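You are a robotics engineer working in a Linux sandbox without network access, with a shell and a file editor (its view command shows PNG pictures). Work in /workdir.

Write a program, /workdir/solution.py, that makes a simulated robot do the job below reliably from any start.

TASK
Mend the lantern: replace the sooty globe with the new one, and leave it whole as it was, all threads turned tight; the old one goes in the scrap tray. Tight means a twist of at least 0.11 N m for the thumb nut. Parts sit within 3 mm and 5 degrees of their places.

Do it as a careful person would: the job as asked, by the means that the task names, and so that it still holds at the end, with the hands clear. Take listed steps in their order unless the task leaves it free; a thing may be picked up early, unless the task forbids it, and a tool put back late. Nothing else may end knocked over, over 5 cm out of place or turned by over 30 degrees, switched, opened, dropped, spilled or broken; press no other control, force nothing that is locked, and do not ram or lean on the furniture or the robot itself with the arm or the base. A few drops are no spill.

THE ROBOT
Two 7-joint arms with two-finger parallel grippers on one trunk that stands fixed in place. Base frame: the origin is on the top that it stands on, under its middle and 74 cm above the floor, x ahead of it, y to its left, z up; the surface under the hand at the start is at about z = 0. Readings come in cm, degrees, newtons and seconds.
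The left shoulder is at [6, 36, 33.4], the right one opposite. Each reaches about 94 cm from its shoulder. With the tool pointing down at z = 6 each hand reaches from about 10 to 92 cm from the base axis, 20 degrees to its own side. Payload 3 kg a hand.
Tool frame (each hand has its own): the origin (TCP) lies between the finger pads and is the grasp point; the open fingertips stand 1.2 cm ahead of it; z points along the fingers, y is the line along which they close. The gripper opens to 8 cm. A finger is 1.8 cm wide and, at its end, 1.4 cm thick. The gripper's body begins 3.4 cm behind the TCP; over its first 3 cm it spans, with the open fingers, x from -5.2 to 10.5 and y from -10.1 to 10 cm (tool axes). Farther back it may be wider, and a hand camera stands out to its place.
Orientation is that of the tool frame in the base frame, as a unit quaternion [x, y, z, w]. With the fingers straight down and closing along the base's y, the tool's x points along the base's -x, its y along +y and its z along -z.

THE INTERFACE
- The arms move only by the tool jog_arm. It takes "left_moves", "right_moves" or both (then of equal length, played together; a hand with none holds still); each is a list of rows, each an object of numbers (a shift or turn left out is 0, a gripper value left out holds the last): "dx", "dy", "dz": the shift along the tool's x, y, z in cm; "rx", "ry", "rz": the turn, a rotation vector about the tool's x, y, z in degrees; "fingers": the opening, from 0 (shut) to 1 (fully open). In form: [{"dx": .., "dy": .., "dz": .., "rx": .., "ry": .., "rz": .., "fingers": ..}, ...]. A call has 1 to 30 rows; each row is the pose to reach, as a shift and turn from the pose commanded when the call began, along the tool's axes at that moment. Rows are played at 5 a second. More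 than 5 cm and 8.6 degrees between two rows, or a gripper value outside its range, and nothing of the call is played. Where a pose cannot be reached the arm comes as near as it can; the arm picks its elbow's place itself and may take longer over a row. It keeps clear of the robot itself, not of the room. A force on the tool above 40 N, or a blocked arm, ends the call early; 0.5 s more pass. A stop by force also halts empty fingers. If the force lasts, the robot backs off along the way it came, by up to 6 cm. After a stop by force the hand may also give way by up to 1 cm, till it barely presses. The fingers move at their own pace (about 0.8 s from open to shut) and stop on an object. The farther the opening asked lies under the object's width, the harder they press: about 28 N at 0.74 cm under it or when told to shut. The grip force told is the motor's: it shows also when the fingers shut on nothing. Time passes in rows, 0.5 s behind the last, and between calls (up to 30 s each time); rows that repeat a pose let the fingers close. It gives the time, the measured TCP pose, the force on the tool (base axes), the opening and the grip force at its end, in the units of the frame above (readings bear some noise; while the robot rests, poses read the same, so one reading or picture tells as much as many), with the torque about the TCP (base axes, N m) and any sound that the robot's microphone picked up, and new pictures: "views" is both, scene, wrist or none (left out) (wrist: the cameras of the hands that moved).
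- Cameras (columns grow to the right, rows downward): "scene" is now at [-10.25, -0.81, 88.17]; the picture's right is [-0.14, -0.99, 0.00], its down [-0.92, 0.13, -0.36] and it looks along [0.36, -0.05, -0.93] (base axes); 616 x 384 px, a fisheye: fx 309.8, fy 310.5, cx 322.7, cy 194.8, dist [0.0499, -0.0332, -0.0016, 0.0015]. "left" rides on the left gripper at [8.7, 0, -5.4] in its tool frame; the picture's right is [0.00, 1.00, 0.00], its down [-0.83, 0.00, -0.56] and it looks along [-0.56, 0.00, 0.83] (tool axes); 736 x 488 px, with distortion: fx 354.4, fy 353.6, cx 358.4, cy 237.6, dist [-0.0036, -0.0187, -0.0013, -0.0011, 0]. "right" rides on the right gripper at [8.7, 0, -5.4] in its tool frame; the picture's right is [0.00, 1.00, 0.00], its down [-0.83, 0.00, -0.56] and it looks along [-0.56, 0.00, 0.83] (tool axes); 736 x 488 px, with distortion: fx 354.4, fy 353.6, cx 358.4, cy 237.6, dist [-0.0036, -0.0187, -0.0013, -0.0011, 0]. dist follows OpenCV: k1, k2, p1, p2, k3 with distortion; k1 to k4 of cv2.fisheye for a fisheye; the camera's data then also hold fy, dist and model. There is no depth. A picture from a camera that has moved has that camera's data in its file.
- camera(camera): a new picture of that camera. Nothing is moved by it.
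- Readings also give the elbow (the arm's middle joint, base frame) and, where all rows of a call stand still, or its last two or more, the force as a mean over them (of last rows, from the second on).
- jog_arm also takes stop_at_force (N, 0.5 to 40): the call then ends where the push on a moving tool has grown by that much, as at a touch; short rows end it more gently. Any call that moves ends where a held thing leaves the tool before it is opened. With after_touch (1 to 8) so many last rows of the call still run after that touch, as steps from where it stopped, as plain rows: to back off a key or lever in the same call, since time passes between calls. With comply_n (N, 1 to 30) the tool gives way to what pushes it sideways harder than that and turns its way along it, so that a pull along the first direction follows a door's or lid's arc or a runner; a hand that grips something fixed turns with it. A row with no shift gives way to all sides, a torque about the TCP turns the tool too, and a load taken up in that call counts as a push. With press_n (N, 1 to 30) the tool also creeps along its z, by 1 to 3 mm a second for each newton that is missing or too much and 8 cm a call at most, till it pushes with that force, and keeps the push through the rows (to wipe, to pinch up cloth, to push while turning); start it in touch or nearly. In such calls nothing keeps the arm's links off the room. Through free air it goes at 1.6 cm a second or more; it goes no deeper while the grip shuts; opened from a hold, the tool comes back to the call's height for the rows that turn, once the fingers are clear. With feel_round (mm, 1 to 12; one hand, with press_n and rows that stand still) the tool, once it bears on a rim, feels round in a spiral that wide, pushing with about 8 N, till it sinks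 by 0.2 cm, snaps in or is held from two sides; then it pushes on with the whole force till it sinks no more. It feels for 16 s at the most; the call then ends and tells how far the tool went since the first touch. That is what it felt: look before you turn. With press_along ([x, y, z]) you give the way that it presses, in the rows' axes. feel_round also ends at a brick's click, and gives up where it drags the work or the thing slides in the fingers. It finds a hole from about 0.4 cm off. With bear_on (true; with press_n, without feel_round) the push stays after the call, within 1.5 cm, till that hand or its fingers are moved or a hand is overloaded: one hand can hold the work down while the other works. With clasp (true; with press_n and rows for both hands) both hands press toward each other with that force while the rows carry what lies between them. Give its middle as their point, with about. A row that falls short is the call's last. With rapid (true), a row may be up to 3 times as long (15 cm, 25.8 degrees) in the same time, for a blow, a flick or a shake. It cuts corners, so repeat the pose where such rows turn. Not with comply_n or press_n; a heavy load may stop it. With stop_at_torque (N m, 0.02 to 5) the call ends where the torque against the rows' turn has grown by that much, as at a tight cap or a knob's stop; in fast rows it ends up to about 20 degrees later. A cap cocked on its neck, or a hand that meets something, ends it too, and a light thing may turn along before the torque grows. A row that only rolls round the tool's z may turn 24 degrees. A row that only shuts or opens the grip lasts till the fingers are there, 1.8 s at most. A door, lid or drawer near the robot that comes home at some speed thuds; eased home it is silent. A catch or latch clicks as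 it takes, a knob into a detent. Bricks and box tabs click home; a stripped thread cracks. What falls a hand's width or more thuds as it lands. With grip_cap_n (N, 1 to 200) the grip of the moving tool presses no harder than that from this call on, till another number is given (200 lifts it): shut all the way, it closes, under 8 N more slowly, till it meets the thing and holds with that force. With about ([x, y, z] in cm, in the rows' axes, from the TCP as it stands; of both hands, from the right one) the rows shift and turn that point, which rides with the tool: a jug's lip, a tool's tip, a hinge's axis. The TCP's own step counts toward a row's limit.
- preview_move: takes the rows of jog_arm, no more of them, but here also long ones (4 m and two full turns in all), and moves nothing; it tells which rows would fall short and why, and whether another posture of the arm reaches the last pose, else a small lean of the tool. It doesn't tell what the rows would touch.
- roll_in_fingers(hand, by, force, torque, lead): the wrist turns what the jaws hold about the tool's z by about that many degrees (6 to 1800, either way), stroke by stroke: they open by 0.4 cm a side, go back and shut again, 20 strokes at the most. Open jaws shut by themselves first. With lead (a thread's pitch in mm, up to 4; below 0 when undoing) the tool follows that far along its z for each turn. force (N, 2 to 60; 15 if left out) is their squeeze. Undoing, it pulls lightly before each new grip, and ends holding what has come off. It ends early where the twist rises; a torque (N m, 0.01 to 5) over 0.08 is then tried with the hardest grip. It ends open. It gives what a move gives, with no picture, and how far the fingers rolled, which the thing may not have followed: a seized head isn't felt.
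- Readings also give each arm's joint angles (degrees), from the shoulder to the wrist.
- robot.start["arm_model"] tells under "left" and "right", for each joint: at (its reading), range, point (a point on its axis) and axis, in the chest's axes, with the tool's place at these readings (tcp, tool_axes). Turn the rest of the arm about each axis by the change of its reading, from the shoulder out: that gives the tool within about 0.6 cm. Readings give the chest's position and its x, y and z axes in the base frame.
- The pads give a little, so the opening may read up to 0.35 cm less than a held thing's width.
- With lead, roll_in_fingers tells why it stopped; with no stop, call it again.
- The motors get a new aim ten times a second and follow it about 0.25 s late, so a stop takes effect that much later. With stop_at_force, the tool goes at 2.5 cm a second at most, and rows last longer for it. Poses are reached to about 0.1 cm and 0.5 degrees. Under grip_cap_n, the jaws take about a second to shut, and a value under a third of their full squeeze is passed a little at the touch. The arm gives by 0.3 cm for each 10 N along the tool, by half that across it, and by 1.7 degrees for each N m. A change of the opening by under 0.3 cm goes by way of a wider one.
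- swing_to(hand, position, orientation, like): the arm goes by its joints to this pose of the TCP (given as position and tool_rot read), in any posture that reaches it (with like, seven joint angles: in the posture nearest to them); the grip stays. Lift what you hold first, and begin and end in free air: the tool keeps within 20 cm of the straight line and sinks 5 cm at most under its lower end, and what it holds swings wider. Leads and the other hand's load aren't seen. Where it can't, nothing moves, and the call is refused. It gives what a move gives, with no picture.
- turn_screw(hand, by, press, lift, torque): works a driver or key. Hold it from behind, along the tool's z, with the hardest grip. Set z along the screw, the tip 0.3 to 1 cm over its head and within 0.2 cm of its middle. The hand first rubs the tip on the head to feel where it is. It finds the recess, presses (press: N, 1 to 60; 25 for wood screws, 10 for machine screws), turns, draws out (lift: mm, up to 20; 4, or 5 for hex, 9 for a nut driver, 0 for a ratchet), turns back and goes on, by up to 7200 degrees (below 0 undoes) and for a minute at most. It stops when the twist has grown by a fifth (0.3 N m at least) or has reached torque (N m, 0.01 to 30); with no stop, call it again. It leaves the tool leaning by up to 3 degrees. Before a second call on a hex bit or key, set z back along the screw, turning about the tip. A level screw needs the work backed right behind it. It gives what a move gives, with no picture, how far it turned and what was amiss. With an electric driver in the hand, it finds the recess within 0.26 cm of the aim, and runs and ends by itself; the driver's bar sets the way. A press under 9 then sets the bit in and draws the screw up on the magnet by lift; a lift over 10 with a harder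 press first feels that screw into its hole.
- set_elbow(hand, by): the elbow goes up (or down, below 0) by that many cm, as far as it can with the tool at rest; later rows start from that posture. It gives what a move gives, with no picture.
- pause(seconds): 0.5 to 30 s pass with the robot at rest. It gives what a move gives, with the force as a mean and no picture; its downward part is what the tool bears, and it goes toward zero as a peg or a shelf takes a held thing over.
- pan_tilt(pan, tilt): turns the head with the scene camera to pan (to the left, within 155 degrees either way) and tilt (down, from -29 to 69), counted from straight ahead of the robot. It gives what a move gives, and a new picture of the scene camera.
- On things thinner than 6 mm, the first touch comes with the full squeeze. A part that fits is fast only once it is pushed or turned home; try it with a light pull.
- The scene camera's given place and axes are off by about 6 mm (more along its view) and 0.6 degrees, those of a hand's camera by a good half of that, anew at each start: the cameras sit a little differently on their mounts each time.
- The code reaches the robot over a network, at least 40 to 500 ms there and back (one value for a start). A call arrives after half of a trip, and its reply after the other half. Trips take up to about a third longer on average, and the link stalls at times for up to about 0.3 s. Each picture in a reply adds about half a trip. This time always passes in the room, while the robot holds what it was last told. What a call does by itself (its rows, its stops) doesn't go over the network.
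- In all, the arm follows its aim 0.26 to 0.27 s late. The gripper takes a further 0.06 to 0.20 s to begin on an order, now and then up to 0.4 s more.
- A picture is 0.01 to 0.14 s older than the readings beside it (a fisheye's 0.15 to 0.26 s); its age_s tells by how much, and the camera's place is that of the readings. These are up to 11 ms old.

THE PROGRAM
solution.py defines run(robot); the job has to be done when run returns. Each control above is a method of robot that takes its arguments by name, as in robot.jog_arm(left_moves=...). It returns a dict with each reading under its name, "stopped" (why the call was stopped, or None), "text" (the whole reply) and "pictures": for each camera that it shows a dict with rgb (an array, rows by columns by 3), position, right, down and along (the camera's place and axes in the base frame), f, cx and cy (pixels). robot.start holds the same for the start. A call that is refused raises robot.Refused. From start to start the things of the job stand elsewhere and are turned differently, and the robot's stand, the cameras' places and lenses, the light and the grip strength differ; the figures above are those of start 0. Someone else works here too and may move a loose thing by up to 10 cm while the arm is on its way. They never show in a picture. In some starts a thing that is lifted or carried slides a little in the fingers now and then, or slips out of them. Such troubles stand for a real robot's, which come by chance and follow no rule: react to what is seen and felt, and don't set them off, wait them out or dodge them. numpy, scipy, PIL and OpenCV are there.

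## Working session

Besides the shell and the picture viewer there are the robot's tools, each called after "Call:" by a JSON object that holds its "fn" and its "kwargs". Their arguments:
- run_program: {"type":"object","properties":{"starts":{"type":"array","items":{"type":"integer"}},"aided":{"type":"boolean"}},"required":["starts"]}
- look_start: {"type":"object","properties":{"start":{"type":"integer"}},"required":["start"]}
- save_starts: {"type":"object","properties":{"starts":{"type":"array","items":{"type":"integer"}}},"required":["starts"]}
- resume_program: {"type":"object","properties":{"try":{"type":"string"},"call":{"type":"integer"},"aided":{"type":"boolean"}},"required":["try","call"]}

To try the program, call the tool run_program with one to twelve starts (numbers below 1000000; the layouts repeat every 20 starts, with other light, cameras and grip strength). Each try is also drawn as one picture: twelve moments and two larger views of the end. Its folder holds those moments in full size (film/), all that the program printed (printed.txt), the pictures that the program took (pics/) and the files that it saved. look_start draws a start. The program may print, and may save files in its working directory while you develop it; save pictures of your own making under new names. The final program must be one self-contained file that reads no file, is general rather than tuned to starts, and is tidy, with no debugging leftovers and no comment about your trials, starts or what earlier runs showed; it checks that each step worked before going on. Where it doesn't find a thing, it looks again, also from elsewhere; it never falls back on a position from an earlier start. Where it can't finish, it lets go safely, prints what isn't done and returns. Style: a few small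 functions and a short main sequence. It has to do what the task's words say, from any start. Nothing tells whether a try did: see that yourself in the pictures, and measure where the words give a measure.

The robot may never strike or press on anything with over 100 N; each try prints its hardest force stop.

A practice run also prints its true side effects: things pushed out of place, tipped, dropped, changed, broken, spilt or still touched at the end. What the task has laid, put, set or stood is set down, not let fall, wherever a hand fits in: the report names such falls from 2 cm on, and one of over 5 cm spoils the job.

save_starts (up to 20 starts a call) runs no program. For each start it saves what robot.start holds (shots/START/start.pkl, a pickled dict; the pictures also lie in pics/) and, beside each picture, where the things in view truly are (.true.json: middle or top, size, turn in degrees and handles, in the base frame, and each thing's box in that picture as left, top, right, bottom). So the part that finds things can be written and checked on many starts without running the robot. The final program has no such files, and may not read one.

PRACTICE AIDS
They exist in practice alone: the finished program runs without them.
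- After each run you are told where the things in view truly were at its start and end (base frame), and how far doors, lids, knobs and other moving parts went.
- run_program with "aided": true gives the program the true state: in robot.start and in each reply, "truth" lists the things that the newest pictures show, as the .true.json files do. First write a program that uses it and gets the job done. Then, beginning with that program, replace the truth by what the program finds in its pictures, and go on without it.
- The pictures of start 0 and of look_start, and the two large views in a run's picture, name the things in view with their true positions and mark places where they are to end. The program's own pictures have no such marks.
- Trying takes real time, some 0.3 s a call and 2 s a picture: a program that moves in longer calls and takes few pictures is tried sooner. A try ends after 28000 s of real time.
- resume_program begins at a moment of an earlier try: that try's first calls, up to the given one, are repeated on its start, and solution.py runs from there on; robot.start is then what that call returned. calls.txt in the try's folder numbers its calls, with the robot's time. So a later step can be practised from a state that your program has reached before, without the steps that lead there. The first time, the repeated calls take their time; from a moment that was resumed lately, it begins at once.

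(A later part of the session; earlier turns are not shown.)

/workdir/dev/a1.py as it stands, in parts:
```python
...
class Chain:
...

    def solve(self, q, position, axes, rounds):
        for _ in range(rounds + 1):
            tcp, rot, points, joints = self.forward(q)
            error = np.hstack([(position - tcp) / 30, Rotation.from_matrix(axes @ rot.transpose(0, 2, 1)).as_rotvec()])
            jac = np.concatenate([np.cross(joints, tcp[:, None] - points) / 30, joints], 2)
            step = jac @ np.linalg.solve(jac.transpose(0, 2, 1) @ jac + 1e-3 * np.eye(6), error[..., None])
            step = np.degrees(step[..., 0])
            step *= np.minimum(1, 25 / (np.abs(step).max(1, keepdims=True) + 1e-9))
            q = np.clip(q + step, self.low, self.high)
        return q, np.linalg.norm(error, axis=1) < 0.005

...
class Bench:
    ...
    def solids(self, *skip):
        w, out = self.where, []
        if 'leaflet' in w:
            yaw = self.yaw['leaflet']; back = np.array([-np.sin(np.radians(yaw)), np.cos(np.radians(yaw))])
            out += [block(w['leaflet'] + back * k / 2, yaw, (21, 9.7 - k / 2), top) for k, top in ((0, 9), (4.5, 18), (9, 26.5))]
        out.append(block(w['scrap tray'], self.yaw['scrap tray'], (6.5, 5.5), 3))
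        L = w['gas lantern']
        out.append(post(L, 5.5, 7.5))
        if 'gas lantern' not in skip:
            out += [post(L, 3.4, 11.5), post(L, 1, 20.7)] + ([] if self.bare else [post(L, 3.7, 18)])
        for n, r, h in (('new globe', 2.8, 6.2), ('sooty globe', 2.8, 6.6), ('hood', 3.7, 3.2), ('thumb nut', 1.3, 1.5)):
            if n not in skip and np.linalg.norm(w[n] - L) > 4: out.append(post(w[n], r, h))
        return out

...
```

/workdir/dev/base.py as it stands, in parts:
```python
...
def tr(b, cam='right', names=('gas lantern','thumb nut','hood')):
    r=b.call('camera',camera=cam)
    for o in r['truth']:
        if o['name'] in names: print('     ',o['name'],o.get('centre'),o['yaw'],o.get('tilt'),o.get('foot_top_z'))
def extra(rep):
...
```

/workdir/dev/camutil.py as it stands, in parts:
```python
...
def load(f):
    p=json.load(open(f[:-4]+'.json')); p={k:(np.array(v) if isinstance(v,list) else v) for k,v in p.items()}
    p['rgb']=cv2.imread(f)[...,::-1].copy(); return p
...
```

View /tmp/m1.png

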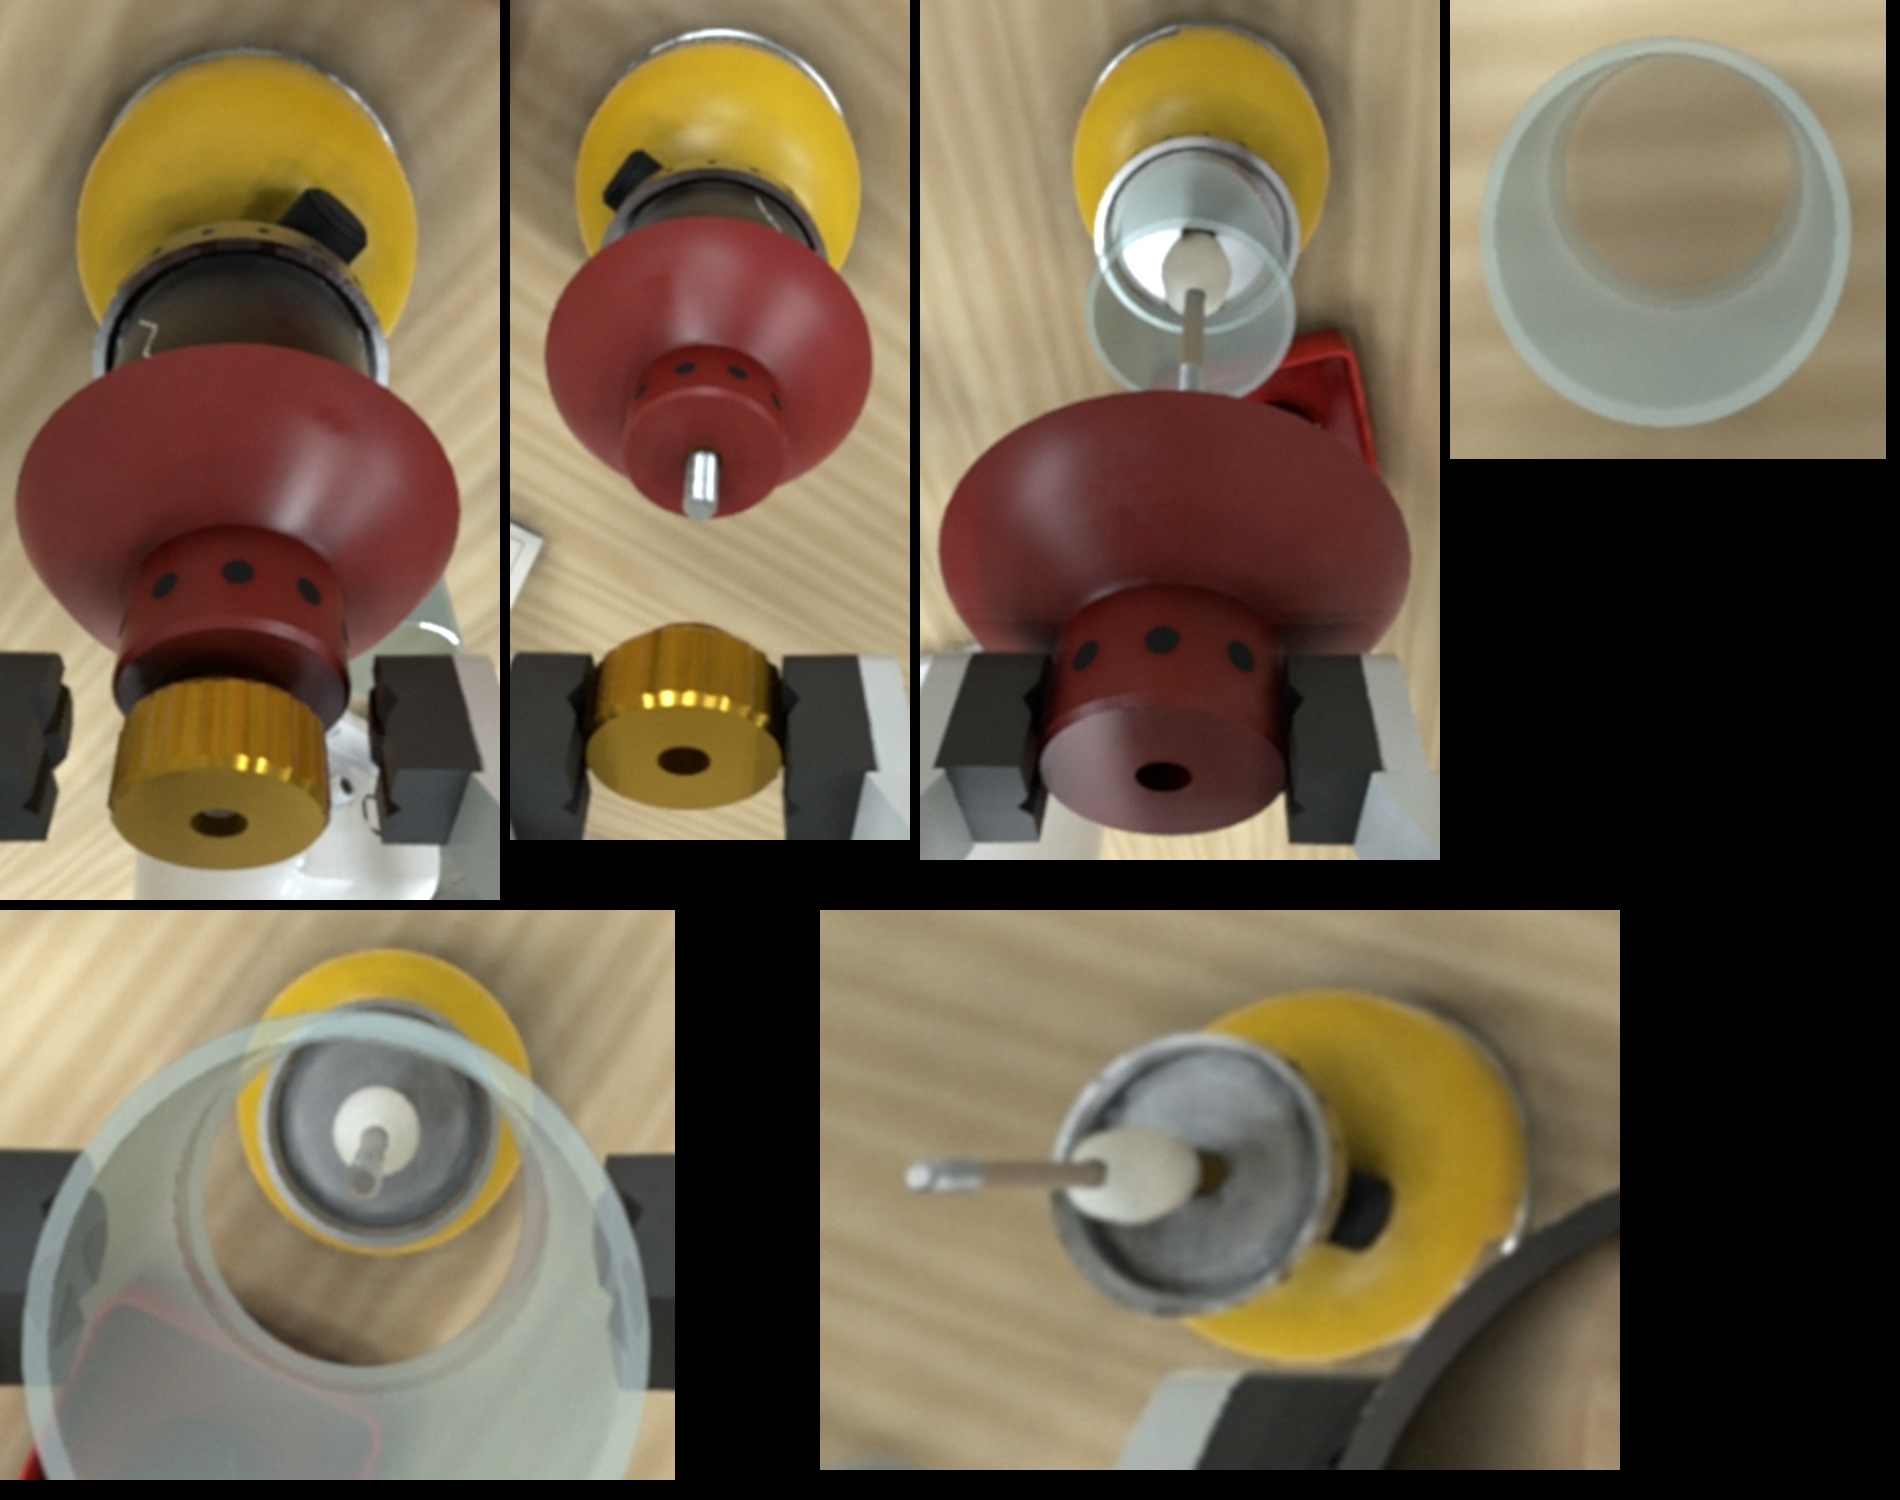

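```bash
cd /workdir; cat > dev/see0.py <<'E'
import numpy as np, cv2
from scipy.spatial.transform import Rotation
from scipy.optimize import least_squares
from scipy.ndimage import map_coordinates, gaussian_filter1d

YELLOW, RED, DARK, PALE = (0, 2.5, -2.5), (5, -5, 0), (-1, -1, -1), (-8, 0, 8)
CLEAR = (8, 0, -8)

class View:
    def __init__(self, picture, tool=None):
        self.rgb = picture["rgb"].astype(np.float32)
        self.tone = np.log(cv2.GaussianBlur(self.rgb, (0, 0), 0.8) + 8)
        self.lens = picture
        self.given = np.array(picture["position"], float), Rotation.from_matrix(np.array([picture[k] for k in ("right", "down", "along")]).T).as_matrix()
        self.correct(np.zeros(6))
    def correct(self, mount):
        position, axes = self.given
        self.position = position + axes @ mount[:3]
        self.axes = axes @ Rotation.from_rotvec(mount[3:6], degrees=True).as_matrix()
    def project(self, points):
        x, y, z = np.moveaxis((points - self.position) @ self.axes, -1, 0)
        k, lens = self.lens["dist"], self.lens
        if lens["model"] == "fisheye":
            r = np.hypot(x, y) + 1e-9
            a = np.arctan2(r, z)
            gain = a * (1 + k[0] * a**2 + k[1] * a**4 + k[2] * a**6 + k[3] * a**8) / r
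            u, v = x * gain, y * gain
        else:
            x, y = x / np.maximum(z, 0.1), y / np.maximum(z, 0.1)
            r2 = np.minimum(x * x + y * y, 2)
            gain = 1 + k[0] * r2 + k[1] * r2**2 + k[4] * r2**3
            u = x * gain + 2 * k[2] * x * y + k[3] * (r2 + 2 * x * x)
            v = y * gain + 2 * k[3] * x * y + k[2] * (r2 + 2 * y * y)
        return np.stack([lens["cx"] + lens["f"] * u, lens["cy"] + lens["fy"] * v], -1)

def sample(image, pixels):
    where = [pixels[..., 1], pixels[..., 0]]
    return np.stack([map_coordinates(image[..., c], where, order=1, cval=np.nan) for c in range(3)], -1)

def outline(circles, eye, count):
    a = np.arange(count) * 2 * np.pi / count
    out = np.stack([np.cos(a), np.sin(a), 0 * a], 1)
    r, z = np.array(circles, float).T
    best = ((r - (eye @ out.T)[..., None]) / (eye[..., 2, None, None] - z)).argmax(-1)
    return out * r[best][..., None] + z[best][..., None] * [0, 0, 1], out, best

def tilt_of(pose): return Rotation.from_rotvec([pose[3], pose[4], 0], degrees=True).as_matrix()
def placed(points, pose): return points @ tilt_of(pose).T + pose[:3]

def edges(view, contour, pose, reach):
    circles, colour, count = contour[:3]
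    points, out, best = outline(circles, (view.position - pose[:3]) @ tilt_of(pose), count)
    p = view.project(placed(points, pose))
    along = view.project(placed(points + 0.01 * np.cross([0, 0, 1], out), pose)) - p
    normal = along[:, ::-1] * [1, -1] / np.linalg.norm(along, axis=1, keepdims=True)
    normal *= np.sign((normal * (view.project(placed(points + 0.01 * out, pose)) - p)).sum(1, keepdims=True))
    s = np.arange(-reach - 3, reach + 3.1, 0.5)
    line = p[:, None] + s[:, None] * normal[:, None]
    slope = np.linalg.norm(gaussian_filter1d(sample(view.rgb, line), 1.5, axis=1, order=1), axis=2)
    tone = sample(view.tone, line) @ colour
    gate = tone[:, :-10] - tone[:, 10:]
    slope = np.nan_to_num(slope)
    mid = slope[:, 5:-5]
    peak = (mid >= slope[:, 4:-6]) & (mid > slope[:, 6:-4]) & (gate > 1)
    merit = np.where(peak, np.sqrt(mid) * np.minimum(gate, 3) / (1 + (s[5:-5] / reach) ** 2), 0)
    i, k = np.arange(count), merit.argmax(1) + 5
    a, b, c = slope[i, k - 1], slope[i, k], slope[i, k + 1]
    found = merit.max(1) > 0
    if len(contour) > 3: found &= np.isin(best, contour[3])
    shift = s[k] + 0.25 * (a - c) / np.minimum(a - 2 * b + c, -1e-6)
    return points[found], normal[found], (p + shift[:, None] * normal)[found], out[found], best[found]
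E
cat > dev/t_shape.py <<'E'
import sys; sys.path.insert(0,'dev')
from see0 import *
import pickle
np.set_printoptions(suppress=True, precision=3, linewidth=200)
S=pickle.load(open('runs/009_start0/shots.pkl','rb'))
def view(s):
    p=dict(s['pic']); p['rgb']=cv2.imdecode(p['rgb'],1); return View(p)
SH={'thumb nut':[([(1.28,0.35),(1.28,1.4),(1.2,1.5)],YELLOW,48),([(0.35,1.5)],DARK,16)],
    'hood':[([(3.65,0.0),(3.62,0.3),(1.6,3.2)],RED,72),([(0.37,3.2)],DARK,16)],
    'gas lantern':[([(5.45,0.2),(5.4,4.0),(5.3,5),(5.0,5.8)],YELLOW,72,(1,2,3))],
    'new globe':[([(2.8,0),(2.8,6.2)],PALE,72),([(2.55,0)],CLEAR,48)]}
obs=[]
for i,s in enumerate(S[:55]):
    if s['pic']['model']=='fisheye': continue
    v=view(s)
    for o in s['truth']:
        if o['name'] in SH and np.linalg.norm(np.array(o['centre'][:2])-s['position'][:2])<(2 if o['name']!='gas lantern' else 25):
            if o['tilt']>1: continue
            z=(o['foot_top_z'][0]+o['foot_top_z'][1]-o['size'][2])/2
            obs.append((i,v,o['name'],np.array([*o['centre'][:2],z,0,0])))
print(len(obs))
keys=[(n,c) for n in SH for c in range(len(SH[n]))]
mount=np.zeros(6)
for reach in (16,10,6,4,3,3):
    E=[]
    for i,v,n,pose in obs:
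        v.correct(mount)
        for c,con in enumerate(SH[n]):
            if n=='hood' and c==1 and abs(pose[2]-16.1)<0.3: continue
            E.append((i,v,n,c,pose,edges(v,con,pose,reach)))
    idx={}; x0=list(mount)
    if reach<8:
      for n,c in keys:
        for j,(r,z) in enumerate(SH[n][c][0]): idx[n,c,j]=len(x0); x0+= [0,0]
    x0=np.array(x0)
    def res(x,split=False):
        R=[]
        for i,v,n,c,pose,(P,N,Q,U,B) in E:
            v.correct(x[:6])
            if len(x)>6:
                k=idx[n,c,0]+2*B
                P=P+U*x[k][:,None]+x[k+1][:,None]*[0,0,1]
            R.append(((v.project(placed(P,pose))-Q)*N).sum(1))
        if split: return R
        return np.concatenate(R+[x[6:]*5])
    sol=least_squares(res,x0,loss='cauchy',f_scale=max(0.7,reach/5),max_nfev=15)
    mount=sol.x[:6]; print(reach,mount,np.median(np.abs(sol.fun)))
    R=res(sol.x,True)
    for (n,c,j),k in idx.items():
        r,z=SH[n][c][0][j]; SH[n][c][0][j]=(round(r+sol.x[k],3),round(z+sol.x[k+1],3))
for n in SH: print(n,[c[0] for c in SH[n]])
for e,r in zip(E,R): 
    if len(r): print(e[0],S[e[0]]['tag'],e[2],e[3],len(r),'%.2f %.2f'%(np.median(r),np.median(np.abs(r))))
pickle.dump((mount,SH),open('/tmp/shape.pkl','wb'))
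E
time python3 dev/t_shape.py | head -150
```

```text
117
16 [ 0.535 -0.263  0.332 -0.464 -0.263  0.142] 1.9581786415398814
10 [ 0.628 -0.275  0.545 -0.491 -0.548  0.08 ] 1.4203226932068964
6 [ 0.572 -0.207  0.604 -0.336 -0.341 -0.134] 0.5560952626678811
4 [ 0.57  -0.203  0.616 -0.316 -0.332 -0.14 ] 0.5072957393876572
3 [ 0.568 -0.199  0.619 -0.305 -0.325 -0.152] 0.4848187459553001
3 [ 0.567 -0.195  0.619 -0.293 -0.323 -0.149] 0.4788972181620007
thumb nut [[(np.float64(1.264), np.float64(0.509)), (np.float64(1.272), np.float64(1.407)), (np.float64(1.179), np.float64(1.538))], [(np.float64(0.32), np.float64(1.536))]]
hood [[(np.float64(3.531), np.float64(-0.121)), (np.float64(3.664), np.float64(0.15)), (np.float64(1.499), np.float64(3.192))], [(np.float64(0.338), np.float64(3.199))]]
gas lantern [[(np.float64(5.45), np.float64(0.2)), (np.float64(5.275), np.float64(3.732)), (np.float64(5.074), np.float64(4.717)), (np.float64(4.947), np.float64(5.112))]]
new globe [[(np.float64(2.839), np.float64(0.198)), (np.float64(2.783), np.float64(6.212))], [(np.float64(2.518), np.float64(-0.11))]]
1 calib top gas lantern 0 16 -0.13 0.15
1 calib top hood 0 58 0.04 0.22
1 calib top thumb nut 0 44 0.31 0.53
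2 calib 0 gas lantern 0 18 -0.01 0.11
2 calib 0 hood 0 47 -0.11 0.14
2 calib 0 thumb nut 0 35 -0.32 0.42
2 calib 0 thumb nut 1 9 0.17 0.18
3 calib roll gas lantern 0 18 -0.08 0.14
3 calib roll hood 0 60 0.10 0.21
3 calib roll thumb nut 0 47 -0.10 0.39
3 calib roll thumb nut 1 8 -0.24 0.24
4 calib roll gas lantern 0 18 -0.15 0.21
4 calib roll hood 0 60 0.03 0.20
4 calib roll thumb nut 0 48 -0.20 0.38
4 calib roll thumb nut 1 9 -0.00 0.17
5 nut on gas lantern 0 20 -0.06 0.08
5 nut on hood 0 42 -0.23 0.24
5 nut on thumb nut 0 48 -0.08 0.29
5 nut on thumb nut 1 11 0.06 0.17
6 stroke gas lantern 0 20 0.04 0.16
6 stroke hood 0 44 0.22 0.24
6 stroke thumb nut 0 48 -0.26 0.35
6 stroke thumb nut 1 11 -0.37 0.39
7 stroke gas lantern 0 20 0.15 0.20
7 stroke hood 0 44 1.00 1.00
7 stroke thumb nut 0 44 0.82 1.63
7 stroke thumb nut 1 16 1.09 1.70
8 stroke gas lantern 0 19 0.18 0.29
8 stroke hood 0 46 0.63 0.68
8 stroke thumb nut 0 47 -0.36 0.46
8 stroke thumb nut 1 16 -0.09 0.77
9 stroke gas lantern 0 20 0.19 0.27
9 stroke hood 0 45 1.00 1.16
9 stroke thumb nut 0 46 -0.28 1.29
9 stroke thumb nut 1 16 0.05 1.35
10 stroke gas lantern 0 20 0.11 0.28
10 stroke hood 0 44 0.47 0.71
10 stroke thumb nut 0 45 -0.00 0.34
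10 stroke thumb nut 1 16 -0.09 0.34
11 stroke gas lantern 0 20 0.24 0.53
11 stroke hood 0 44 -0.31 1.36
11 stroke thumb nut 0 42 0.88 1.29
11 stroke thumb nut 1 16 0.19 1.63
12 stroke gas lantern 0 20 0.27 0.30
12 stroke hood 0 45 1.29 1.29
12 stroke thumb nut 0 47 -0.75 1.09
12 stroke thumb nut 1 16 -0.14 1.16
13 stroke gas lantern 0 20 0.18 0.75
13 stroke hood 0 45 1.51 1.51
13 stroke thumb nut 0 46 -0.28 1.13
13 stroke thumb nut 1 16 -0.00 1.04
14 stroke gas lantern 0 21 0.35 0.35
14 stroke hood 0 45 0.99 1.00
14 stroke thumb nut 0 47 0.05 0.22
14 stroke thumb nut 1 16 -0.00 0.10
15 stroke gas lantern 0 20 0.14 0.24
15 stroke hood 0 45 0.65 0.65
15 stroke thumb nut 0 46 0.06 0.67
15 stroke thumb nut 1 16 0.02 0.64
16 stroke gas lantern 0 20 0.18 0.27
16 stroke hood 0 45 0.12 0.73
16 stroke thumb nut 0 48 0.37 0.55
16 stroke thumb nut 1 16 -0.05 0.49
17 stroke gas lantern 0 21 0.07 0.27
17 stroke hood 0 45 -0.18 0.18
17 stroke thumb nut 0 47 -0.07 0.28
17 stroke thumb nut 1 16 -0.08 0.32
18 thumb nut lifted gas lantern 0 20 0.02 0.29
18 thumb nut lifted hood 0 67 -0.07 0.14
18 thumb nut lifted thumb nut 0 45 0.61 1.57
18 thumb nut lifted thumb nut 1 16 0.45 2.00
19 thumb nut held thumb nut 0 36 0.34 2.19
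19 thumb nut held thumb nut 1 7 1.33 1.92
20 thumb nut set thumb nut 0 48 -0.18 1.01
20 thumb nut set thumb nut 1 16 0.14 1.13
21 hood above 12 gas lantern 0 18 -0.17 0.65
21 hood above 12 hood 0 50 -0.07 0.47
22 hood above 4.5 gas lantern 0 19 0.38 0.48
22 hood above 4.5 hood 0 47 -0.30 0.35
23 hood around gas lantern 0 20 0.14 0.72
23 hood around hood 0 56 -0.46 0.46
24 hood lifted gas lantern 0 21 -0.01 0.12
24 hood lifted hood 0 51 -0.55 0.85
24 hood lifted hood 1 16 0.21 1.88
25 hood held gas lantern 0 5 -1.06 1.64
25 hood held hood 0 71 -0.48 1.36
25 hood held hood 1 16 0.05 1.45
26 hood set gas lantern 0 4 0.82 1.62
26 hood set hood 0 72 -0.20 0.33
26 hood set hood 1 16 -0.11 0.13
27 sooty globe above 12 gas lantern 0 46 0.02 0.14
28 sooty globe above 4.5 gas lantern 0 37 -0.17 0.18
29 sooty globe around gas lantern 0 32 0.10 0.11
30 sooty globe lifted gas lantern 0 47 -0.24 0.26
31 tray high gas lantern 0 15 0.09 0.42
32 sooty globe held gas lantern 0 3 1.74 1.74
33 sooty globe set gas lantern 0 2 0.03 0.20
34 new globe above 12 new globe 0 72 0.36 0.66
34 new globe above 12 new globe 1 35 -0.70 0.95
35 new globe above 4.5 new globe 0 72 0.12 1.04
35 new globe above 4.5 new globe 1 25 -0.72 0.83
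36 new globe around new globe 0 46 0.06 0.57
36 new globe around new globe 1 25 0.02 1.09
37 new globe lifted new globe 0 34 0.34 0.91
37 new globe lifted new globe 1 47 0.41 1.32
38 new globe over high gas lantern 0 61 -0.24 0.32
38 new globe over high new globe 0 26 -0.83 1.13
38 new globe over high new globe 1 38 0.62 1.64
39 new globe over gas lantern 0 46 -0.16 0.17
39 new globe over new globe 0 31 -1.14 1.62
39 new globe over new globe 1 36 0.15 0.99
40 new globe near gas lantern 0 30 -0.06 0.08
40 new globe near new globe 0 29 -1.11 1.81
40 new globe near new globe 1 1 1.23 1.23
41 new globe seated gas lantern 0 32 -0.14 0.17
41 new globe seated new globe 0 32 0.65 0.72
42 globe in gas lantern 0 37 -0.03 0.15
42 globe in new globe 0 69 0.18 0.59
43 hood above 12 gas lantern 0 11 1.00 1.07
43 hood above 12 hood 0 72 -0.17 0.38
43 hood above 12 hood 1 16 0.22 0.22
44 hood above 4.5 gas lantern 0 1 1.38 1.38
44 hood above 4.5 hood 0 72 -0.09 0.46
44 hood above 4.5 hood 1 16 -0.08 0.31
45 hood around hood 0 72 -0.07 0.38
45 hood around hood 1 16 -0.19 0.43
46 hood lifted gas lantern 0 6 0.20 1.75
46 hood lifted hood 0 68 -0.56 0.82
46 hood lifted hood 1 16 -0.03 1.00
47 hood over high gas lantern 0 20 -0.06 0.08
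47 hood over high new globe 0 33 -0.24 0.42
47 hood over high hood 0 51 0.05 0.55
47 hood over high hood 1 16 -0.02 0.57
48 hood over gas lantern 0 22 0.01 0.08
48 hood over new globe 0 13 0.24 0.24
48 hood over hood 0 52 0.15 0.91
48 hood over hood 1 16 -0.04 0.95
49 hood seated gas lantern 0 20 -0.14 0.14
49 hood seated new globe 0 5 -0.26 0.66
real	1m31.948s
user	1m23.358s
sys	0m1.612s
```

```bash
cd /workdir; cat > dev/t_shape.py <<'E'
import sys; sys.path.insert(0,'dev')
from see0 import *
import pickle
np.set_printoptions(suppress=True, precision=3, linewidth=200)
S=pickle.load(open('runs/009_start0/shots.pkl','rb'))
def view(s):
    p=dict(s['pic']); p['rgb']=cv2.imdecode(p['rgb'],1); return View(p)
SH={'thumb nut':[([(1.26,0.45),(1.27,1.38),(1.18,1.5)],YELLOW,48),([(0.32,1.5)],DARK,16)],
    'hood':[([(3.62,0.0),(3.63,0.2),(3.0,0.85),(2.3,1.3),(1.52,3.2)],RED,72),([(0.335,3.2)],DARK,16)],
    'gas lantern':[([(5.45,0.2),(5.27,3.75),(5.15,4.5),(4.95,5.1)],YELLOW,72,(1,2,3))],
    'new globe':[([(2.8,0),(2.79,6.2)],PALE,72),([(2.55,0)],CLEAR,48)]}
obs=[]
for i,s in enumerate(S[:55]):
    if s['pic']['model']=='fisheye': continue
    v=view(s)
    for o in s['truth']:
        if o['name'] in SH and np.linalg.norm(np.array(o['centre'][:2])-s['position'][:2])<(2 if o['name']!='gas lantern' else 3):
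            if o['tilt']>1: continue
            z=(o['foot_top_z'][0]+o['foot_top_z'][1]-o['size'][2])/2
            held=s['width']<3.3 or 5.45<s['width']<5.55 and 'globe' in s['tag']
            held=held and o['name'] in s['tag']
            sig=np.array([.03,.03,.03,.5,.5]) if held else np.array([.03,.03,.001 if z==0 else .03,.01,.01] )
            if o['name']=='hood' and z>1 and not held: sig[3:]=0.3
            obs.append([i,v,o['name'],np.array([*o['centre'][:2],z,0,0]),np.zeros(5),sig])
keys=[(n,c) for n in SH for c in range(len(SH[n]))]
mount=np.array([0.567,-0.195,0.619,-0.293,-0.323,-0.149])
for reach in (5,4,3,3,3,3,3):
    idx={}; nx=6
    for n,c in keys: idx[n,c]=nx; nx+=2*len(SH[n][c][0])
    ns=nx; nx+=5*len(obs)
    H=np.zeros((nx,nx)); g=np.zeros(nx); allr=[]; rep=[]
    for k,(i,v,n,pose0,d,sig) in enumerate(obs):
        pose=pose0+d
        for c,con in enumerate(SH[n]):
            if n=='hood' and c==1 and abs(pose[2]-16.1)<0.3: continue
            v.correct(mount)
            P,N,Q,U,B=edges(v,con,pose,reach)
            if not len(P): continue
            m=2*len(con[0])
            def res(x):
                v.correct(mount+x[:6]); s=x[11:].reshape(-1,2)
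                return ((v.project(placed(P+U*s[B,:1]+s[B,1:]*[0,0,1],pose+x[6:11]))-Q)*N).sum(1)
            r=res(np.zeros(11+m)); J=np.array([(res(e*1e-4)-r)/1e-4 for e in np.eye(11+m)]).T
            w=1/(1+(r/max(0.5,reach/3-0.5))**2)/0.5**2/4
            ii=np.r_[0:6,ns+5*k:ns+5*k+5,idx[n,c]:idx[n,c]+m]
            H[np.ix_(ii,ii)]+=J.T@(J*w[:,None]); g[ii]+=J.T@(w*r); allr+=list(r); rep.append((i,n,c,r,d))
        ii=np.arange(ns+5*k,ns+5*k+5); H[ii,ii]+=1/sig**2; g[ii]+=d/sig**2
    ii=np.arange(6,ns); H[ii,ii]+=1/0.05**2
    dx=-np.linalg.solve(H,g); mount=mount+dx[:6]
    for k,o in enumerate(obs): o[4]=o[4]+dx[ns+5*k:ns+5*k+5]
    for (n,c),k in idx.items():
        for j,(r,z) in enumerate(SH[n][c][0]): SH[n][c][0][j]=(round(float(r+dx[k+2*j]),3),round(float(z+dx[k+2*j+1]),3))
    print(reach,mount,np.median(np.abs(allr)))
for n in SH: print(n,[c[0] for c in SH[n]])
for i,n,c,r,d in rep:
    print(i,S[i]['tag'],'|',n,c,len(r),'%.2f %.2f'%(np.median(r),np.median(np.abs(r))),d)
pickle.dump((mount,SH,[(o[0],o[2],o[3]+o[4]) for o in obs]),open('/tmp/shape.pkl','wb'))
E
time python3 dev/t_shape.py | awk 'NR<12 || NR%3==0'
```

```text
5 [ 0.562 -0.21   0.577 -0.308 -0.302 -0.183] 0.6374961286783202
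4 [ 0.562 -0.197  0.577 -0.275 -0.303 -0.179] 0.19956612586975797
3 [ 0.561 -0.192  0.579 -0.268 -0.301 -0.183] 0.15354546904562794
3 [ 0.561 -0.19   0.579 -0.264 -0.3   -0.184] 0.1470699384808587
3 [ 0.561 -0.189  0.579 -0.262 -0.3   -0.184] 0.14253291487694597
3 [ 0.561 -0.188  0.579 -0.26  -0.3   -0.185] 0.1418409347534073
3 [ 0.561 -0.188  0.579 -0.26  -0.3   -0.185] 0.14168111234904082
thumb nut [[(1.262, 0.504), (1.278, 1.415), (1.195, 1.529)], [(0.324, 1.534)]]
hood [[(3.666, 0.134), (3.671, 0.153), (3.0, 0.85), (2.3, 1.3), (1.496, 3.238)], [(0.342, 3.246)]]
gas lantern [[(5.45, 0.2), (5.288, 3.704), (5.122, 4.533), (4.964, 5.083)]]
new globe [[(2.791, -0.014), (2.781, 6.199)], [(2.522, -0.044)]]
1 calib top | gas lantern 0 16 -0.12 0.13 [ 0.     0.002  0.    -0.     0.   ]
2 calib 0 | gas lantern 0 19 -0.07 0.09 [ 0.006  0.001  0.    -0.     0.   ]
2 calib 0 | thumb nut 1 9 0.18 0.18 [-0.004  0.006  0.003 -0.    -0.   ]
3 calib roll | thumb nut 0 47 -0.03 0.26 [ 0.009  0.009  0.008 -0.     0.   ]
4 calib roll | hood 0 60 0.00 0.10 [ 0.013  0.004 -0.006  0.009  0.   ]
5 nut on | gas lantern 0 20 -0.08 0.10 [ 0.002  0.005  0.    -0.     0.   ]
5 nut on | thumb nut 1 11 0.07 0.21 [-0.001  0.004  0.008 -0.    -0.   ]
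6 stroke | thumb nut 0 48 -0.06 0.11 [0.003 0.006 0.028 0.    0.   ]
7 stroke | hood 0 43 0.07 0.11 [ 0.011  0.051 -0.003 -0.062 -0.031]
8 stroke | gas lantern 0 20 0.09 0.15 [-0.01  -0.011 -0.     0.    -0.   ]
8 stroke | thumb nut 1 16 0.01 0.09 [-0.016 -0.02   0.041  0.     0.   ]
9 stroke | thumb nut 0 47 0.05 0.10 [-0.033  0.019  0.039 -0.    -0.   ]
10 stroke | hood 0 44 0.04 0.10 [-0.032  0.005  0.005 -0.03   0.019]
11 stroke | gas lantern 0 20 0.23 0.24 [-0.022 -0.005 -0.     0.    -0.   ]
11 stroke | thumb nut 1 16 0.02 0.08 [-0.028 -0.014 -0.017 -0.    -0.   ]
12 stroke | thumb nut 0 45 -0.01 0.08 [-0.023  0.009  0.042  0.    -0.   ]
13 stroke | hood 0 44 0.15 0.16 [-0.051  0.052  0.011 -0.139 -0.036]
14 stroke | gas lantern 0 22 0.26 0.26 [-0.005  0.014 -0.    -0.    -0.   ]
14 stroke | thumb nut 1 16 0.10 0.11 [-0.016  0.02   0.011 -0.    -0.   ]
15 stroke | thumb nut 0 46 0.08 0.20 [ 0.012  0.036  0.019 -0.    -0.   ]
16 stroke | hood 0 45 0.07 0.12 [-0.041 -0.004 -0.008 -0.049  0.003]
17 stroke | gas lantern 0 21 0.07 0.11 [-0.014 -0.001 -0.     0.    -0.   ]
17 stroke | thumb nut 1 16 -0.02 0.05 [ 0.005  0.02   0.018 -0.     0.   ]
18 thumb nut lifted | thumb nut 0 48 0.02 0.17 [-0.038  0.049 -0.015 -0.148 -0.209]
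19 thumb nut held | thumb nut 1 16 0.00 0.18 [-0.056  0.007 -0.053 -0.056 -0.344]
21 hood above 12 | gas lantern 0 19 -0.12 0.27 [-0.033  0.009  0.    -0.    -0.   ]
22 hood above 4.5 | hood 0 47 -0.05 0.11 [-0.01   0.007  0.006 -0.018 -0.039]
24 hood lifted | gas lantern 0 19 -0.05 0.08 [ 0.005  0.003  0.    -0.     0.   ]
25 hood held | hood 0 72 -0.03 0.09 [-0.061  0.027  0.005 -0.097 -0.185]
26 hood set | hood 1 16 0.00 0.10 [ 0.004  0.043  0.    -0.     0.   ]
29 sooty globe around | gas lantern 0 32 0.07 0.12 [ 0.012 -0.006 -0.     0.     0.   ]
34 new globe above 12 | new globe 1 37 -0.11 0.42 [ 0.016  0.055 -0.    -0.     0.   ]
36 new globe around | new globe 0 46 0.28 0.57 [ 0.022  0.021 -0.    -0.    -0.001]
37 new globe lifted | new globe 1 47 0.11 0.23 [ 0.015  0.058 -0.006  0.236 -0.044]
38 new globe over high | new globe 1 38 -0.04 0.45 [-0.087 -0.002 -0.011 -0.206 -0.075]
39 new globe over | new globe 1 35 -0.00 0.26 [-0.051  0.021  0.019 -0.314  0.054]
40 new globe near | new globe 1 1 0.95 0.95 [-0.022 -0.011 -0.005  0.007 -0.499]
42 globe in | gas lantern 0 37 0.02 0.06 [-0.004 -0.001  0.     0.    -0.   ]
43 hood above 12 | hood 1 16 0.23 0.23 [-0.007  0.048 -0.     0.    -0.   ]
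45 hood around | hood 0 72 -0.08 0.11 [-0.002  0.062 -0.    -0.     0.   ]
46 hood lifted | hood 1 16 0.02 0.06 [-0.03   0.012  0.005  0.014  0.038]
47 hood over high | hood 0 51 -0.03 0.09 [-0.016  0.026 -0.013 -0.086 -0.175]
48 hood over | new globe 0 14 0.02 0.16 [-0.001 -0.004  0.003  0.    -0.   ]
49 hood seated | gas lantern 0 20 -0.15 0.16 [ 0.     0.008  0.    -0.     0.   ]
49 hood seated | hood 1 16 -0.06 0.17 [-0.045  0.059 -0.009  0.233 -0.345]
50 hood on | new globe 1 9 1.89 2.28 [-0.003  0.011 -0.005 -0.     0.   ]
51 thumb nut above 12 | thumb nut 1 16 0.02 0.10 [ 0.005  0.05  -0.    -0.     0.   ]
53 thumb nut around | thumb nut 0 48 -0.04 0.22 [-0.007  0.051 -0.    -0.    -0.   ]
54 thumb nut lifted | thumb nut 1 16 -0.01 0.08 [-0.044  0.014 -0.018 -0.349 -0.331]
real	0m8.878s
user	0m7.938s
sys	0m0.849s
```

```bash
cd /workdir; python3 - <<'E'
import pickle,numpy as np
m,SH,P=pickle.load(open('/tmp/shape.pkl','rb'))
np.set_printoptions(suppress=True,precision=3)
for i,n,p in P:
    if i in (48,49,50,41,42,28) or (n=='thumb nut' and i<19): print(i,n,p)
E
grep -v '^ *look' runs/009_start0/printed.txt | sed -e 's/ q\[.*\]//' | cut -c1-200 | sed -n '8,34p;88,108p'
```

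```text
1 thumb nut [24.998  4.989 19.299  0.    -0.   ]
2 thumb nut [24.995  5.006 19.303 -0.    -0.   ]
3 thumb nut [25.009  5.009 19.308 -0.     0.   ]
4 thumb nut [25.     5.002 19.306 -0.     0.   ]
5 thumb nut [24.999  5.005 19.308 -0.    -0.   ]
6 thumb nut [25.003  5.006 19.328  0.     0.   ]
7 thumb nut [24.987  4.888 19.381 -0.    -0.   ]
8 thumb nut [24.984  4.88  19.442  0.     0.   ]
9 thumb nut [24.967  4.819 19.539 -0.    -0.   ]
10 thumb nut [24.98   4.809 19.621 -0.    -0.   ]
11 thumb nut [24.972  4.786 19.683 -0.    -0.   ]
12 thumb nut [24.977  4.809 19.742  0.    -0.   ]
13 thumb nut [24.951  4.786 19.83   0.    -0.   ]
14 thumb nut [24.984  4.72  19.911 -0.    -0.   ]
15 thumb nut [25.012  4.736 19.919 -0.    -0.   ]
16 thumb nut [24.978  4.704 19.905 -0.    -0.   ]
17 thumb nut [25.005  4.72  19.918 -0.     0.   ]
18 thumb nut [25.062  4.749 23.685 -0.147 -0.209]
28 gas lantern [24.896  4.705  0.    -0.    -0.   ]
41 gas lantern [24.905  4.709 -0.    -0.     0.   ]
41 new globe [24.795  4.689 10.398  0.103 -0.101]
42 gas lantern [24.897  4.699 -0.     0.    -0.   ]
42 new globe [24.79   4.667 10.405  0.    -0.   ]
48 gas lantern [24.903  4.701 -0.    -0.     0.   ]
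48 new globe [24.799  4.696 10.403  0.    -0.   ]
48 hood [24.875  4.624 21.969 -0.025 -0.19 ]
49 gas lantern [24.9    4.709  0.    -0.     0.   ]
49 new globe [24.803  4.605 10.399 -0.     0.   ]
49 hood [24.855  4.659 19.841  0.226 -0.343]
50 gas lantern [24.908  4.701  0.    -0.     0.   ]
50 new globe [24.797  4.611 10.395 -0.     0.   ]
50 hood [24.891  4.688 16.101  0.076 -0.011]
    score 6.0 every row is in reach
  15.7 l glide      p[24.97  4.99 27.01] e[-0.03 -0.01  0.01] r[-0.2 -0.1 -0. ] F[-0.2  0.3  0.7] M[0.   0.01 0.03] w8.0 g0.0 
  18.1 l roll       p[25.    5.   27.04] e[0.   0.   0.04] r[-0.1 -0.1 -0.1] F[-0.1 -0.2 -0.1] M[0.01 0.   0.02] w8.0 g0.0 
  21.3 l roll       p[24.92  4.99 27.01] e[-0.08 -0.01  0.01] r[-0.1  0.1  0.1] F[ 0.4 -0.7  0.2] M[0.01 0.02 0.  ] w8.0 g0.0 
  23.6 l roll       p[25.    5.04 26.96] e[ 0.    0.04 -0.04] r[ 0.2 -0.  -0. ] F[ 0.5  0.  -1. ] M[0.01 0.03 0.05] w8.0 g0.0 
  24.8 l glide      p[25.    5.03 23.92] e[ 0.    0.03 -0.08] r[ 0.2 -0.   0. ] F[0.  0.2 0. ] M[ 0.01 -0.01 -0.02] w8.0 g0.0 
  26.5 l fingers    p[25.    5.03 23.91] e[ 0.    0.03 -0.09] r[ 0.2 -0.   0. ] F[ 0.  -0.7  0.1] M[ 0.02 -0.01  0.02] w4.21 g0.1 
  28.5 l glide      p[25.06  5.01 20.8 ] e[0.06 0.01 0.  ] r[ 0.2 -0.   0. ] F[-0.2 -0.3  0.9] M[-0.02  0.03 -0.03] w4.21 g0.0 
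  30.9 l roll       p[24.98  5.06 20.8 ] e[-0.02  0.06  0.  ] r[-0.   0.2  0. ] F[0.6 0.5 0.2] M[-0.03  0.04 -0.02] w4.21 g0.1 
  32.2 l settle     p[24.98  4.98 20.75] e[-0.04  0.04 -0.05] r[-0.1  0.3 -0.1] F[-0.2 -0.9  0.6] M[-0.02 -0.01  0.01] w4.21 g0.1 
  33.3 l settle     p[25.    4.95 20.88] e[-0.04 -0.01  0.03] r[ 0.2  0.  -0.2] F[-0.3 -0.9  0.4] M[-0.01 -0.02  0.03] w4.21 g0.2 
  34.3 l settle     p[25.04  4.99 20.77] e[ 0.   -0.02  0.  ] r[ 0.  -0.2 -0. ] F[-1.   0.3  0.1] M[ 0.02 -0.02 -0.03] w4.21 g0.2 
  35.8 l fingers    p[25.04  4.99 20.76] e[ 0.   -0.02 -0.01] r[ 0.  -0.2 -0. ] F[-1.1 -1.   0.6] M[-0.03 -0.03  0.  ] w2.51 g28.2 
  40.2 l roll       p[25.19  4.86 20.52] e[ 0.15 -0.15 -0.25] r[-0.1  0.4  0.2] F[ 3.7 -0.8 12.4] M[ 0.2  -0.19 -0.04] w2.52 g28.5 
  44.5 l roll       p[25.    4.87 20.57] e[-0.04 -0.14  0.05] r[ 0.1 -0.   0. ] F[-2.8 -2.1  8.8] M[0.05 0.03 0.02] w2.45 g27.5 
  46.2 l fingers    p[24.97  4.84 20.56] e[-0.07 -0.17 -0.01] r[ 0.  -0.   0.1] F[ 0.3 -0.4  0. ] M[0.   0.01 0.02] w4.15 g0.0 
  49.9 l roll       p[25.06  4.99 20.15] e[ 0.02 -0.02 -0.42] r[0.2 0.1 0.1] F[-0.2 -0.1 -1.2] M[ 0.03 -0.01 -0.01] w4.15 g0.1 
  51.4 l settle     p[24.96  4.98 20.85] e[-0.02  0.06 -0.45] r[0.2 0.1 0.1] F[ 0.1 -0.4  0.4] M[-0.05 -0.03  0.01] w4.15 g0.2 
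  52.5 l settle     p[24.95  4.9  20.84] e[-0.07  0.06 -0.48] r[0.2 0.1 0.1] F[ 0.1 -0.2 -0.7] M[0.01 0.   0.01] w4.15 g0.1 
  53.6 l settle     p[25.04  4.9  20.92] e[-0.03  0.06 -0.44] r[0.2 0.1 0.1] F[-0.5  1.4  0.1] M[-0.01 -0.01 -0.03] w4.15 g0.2 
  54.8 l fingers    p[25.02  4.89 20.92] e[-0.05  0.05 -0.44] r[0.2 0.1 0.1] F[-0.1 -0.1  0.5] M[-0.02 -0.01  0.  ] w2.46 g27.9 
  59.5 l roll       p[25.03  4.8  20.98] e[-0.04 -0.04 -0.38] r[ 0.  -0.4  0.1] F[-2.7  3.7 11.7] M[0.09 0.07 0.03] w2.46 g28.6 
  61.1 l fingers    p[25.02  4.82 20.97] e[-0.05 -0.02 -0.01] r[ 0.  -0.4  0.1] F[0.1 0.4 0.3] M[-0.06 -0.01 -0.03] w4.16 g0.1 
  64.8 l roll       p[25.09  4.87 20.61] e[ 0.02  0.03 -0.37] r[-0.1 -0.1  0.2] F[-0.1  0.1 -0.5] M[-0.02  0.03  0.  ] w4.16 g0.0 
  66.0 l settle     p[24.97  4.91 20.99] e[-0.01  0.04 -0.33] r[-0.2 -0.1 -0.1] F[-0.2 -0.3  0. ] M[-0.04  0.02  0.  ] w4.16 g0.0 
  67.1 l settle     p[24.97  4.9  20.99] e[-0.04  0.04 -0.29] r[-0.   0.   0.2] F[-0.3 -0.4 -0.6] M[ 0.   -0.01 -0.02] w4.16 g0.2 
  68.1 l settle     p[24.95  4.8  20.87] e[-0.09 -0.06 -0.38] r[-0.2 -0.1 -0.1] F[-0.8  0.3  0.6] M[0.03 0.01 0.  ] w4.16 g0.1 
 176.6 l fingers    p[24.99  4.77 21.37] e[-0.03  0.03 -0.13] r[-0.1  0.2  0. ] F[-0.3 -0.6  0.1] M[-0.02  0.   -0.02] w2.56 g28.1 
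 181.3 l roll       p[25.03  4.7  21.3 ] e[ 0.01 -0.04 -0.2 ] r[ 0.3 -0.1  0.1] F[ 1.1  0.5 10.2] M[0.05 0.07 0.04] w2.53 g28.4 
 182.5 l pull       p[25.03  4.69 21.3 ] e[ 0.01 -0.05 -0.6 ] r[ 0.  -0.2  0.1] F[0.5 0.4 1.1] M[ 0.03 -0.01 -0.01] w2.53 g28.1 stopped in row 3 (left hand): the force on the tool changed by as much a
 183.4 l back       p[24.97  4.79 21.31] e[-0.05  0.05  0.01] r[ 0.1  0.  -0.1] F[ 0.5 -0.4 -0.3] M[-0.03 -0.01  0.01] w2.53 g27.9 
 184.6 l fingers    p[24.98  4.77 21.3 ] e[-0.04  0.03 -0.  ] r[ 0.1  0.  -0. ] F[-0.5  1.1  0.3] M[0.01 0.   0.  ] w4.21 g0.1 
 188.2 l roll       p[25.01  4.76 21.33] e[-0.01  0.02  0.03] r[-0.4  0.2  0.1] F[-0.1  0.7  0.5] M[ 0.04 -0.03  0.02] w4.21 g0.1 
 189.5 l settle     p[25.01  4.76 21.32] e[-0.    0.08 -0.05] r[-0.3  0.  -0. ] F[ 0.6 -0.1  0.5] M[ 0.02 -0.03  0.02] w4.21 g0.1 
 190.6 l settle     p[25.01  4.67 21.44] e[ 0.01  0.05 -0.01] r[-0.3  0.2 -0.2] F[-0.5 -0.5 -0.1] M[ 0.03 -0.02  0.01] w4.21 g0.0 
 191.6 l settle     p[25.    4.76 21.44] e[0.01 0.11 0.03] r[-0.4  0.3 -0.3] F[0.1 0.1 0.6] M[-0.01 -0.01  0.02] w4.21 g0.1 
 193.0 l fingers    p[24.99  4.76 21.44] e[-0.    0.11  0.03] r[-0.2  0.1 -0.3] F[0.1 0.3 0. ] M[ 0.   -0.02  0.  ] w2.51 g27.7 
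 197.7 l roll       p[25.02  4.68 21.44] e[0.03 0.03 0.03] r[ 0.3  0.1 -0.1] F[1.6 1.6 7.6] M[0.02 0.06 0.02] w2.51 g28.1 
 199.1 l pull       p[25.01  4.69 21.45] e[ 0.02  0.04 -0.59] r[ 0.3  0.1 -0.1] F[ 1.8  0.8 -0.1] M[0.   0.03 0.01] w2.51 g27.9 stopped in row 4 (left hand): the force on the tool changed by as much a
 199.9 l back       p[24.93  4.69 21.43] e[-0.06  0.04 -0.01] r[-0.   0.  -0.1] F[1.3 0.6 0.4] M[-0.02 -0.01  0.02] w2.51 g27.9 
 201.2 l fingers    p[24.94  4.69 21.43] e[-0.05  0.04 -0.01] r[-0.3  0.4 -0.1] F[-1.3  0.2 -0.3] M[ 0.01  0.01 -0.01] w4.23 g0.2 
 204.8 l roll       p[24.97  4.69 21.37] e[-0.02  0.04 -0.07] r[-0.1 -0.1  0.4] F[ 0.   0.1 -1. ] M[-0.02 -0.03  0.01] w4.23 g0.0 
 206.1 l settle     p[24.97  4.69 21.36] e[-0.05  0.03 -0.11] r[-0.  -0.2  0.2] F[-0.7  0.3  0.7] M[-0.05 -0.04  0.  ] w4.23 g0.0 
 207.2 l settle     p[25.01  4.74 21.45] e[-0.04  0.07 -0.06] r[ 0.1 -0.2  0. ] F[-0.3 -0.2  0. ] M[ 0.02 -0.04 -0.01] w4.23 g0.1 
 208.2 l settle     p[25.    4.73 21.44] e[-0.04  0.1  -0.02] r[ 0.2 -0.3 -0.1] F[-1.7 -0.3  0.8] M[ 0.01 -0.04 -0.04] w4.23 g0.1 
 209.6 l fingers    p[25.    4.73 21.44] e[-0.04  0.1  -0.02] r[ 0.2 -0.3 -0.1] F[0.  0.2 0.5] M[ 0.01 -0.01  0.03] w2.53 g27.9 
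 214.3 l roll       p[25.07  4.65 21.42] e[ 0.03  0.02 -0.04] r[-0.2  0.1  0.3] F[-1.7  3.9  8.5] M[0.08 0.08 0.04] w2.53 g28.1 
 217.6 l pull       p[24.99  4.73 21.62] e[-0.05  0.1  -0.4 ] r[-0.2  0.1  0.3] F[-0.2 -0.5 -0.5] M[ 0.02 -0.06 -0.01] w2.53 g28.2 
```

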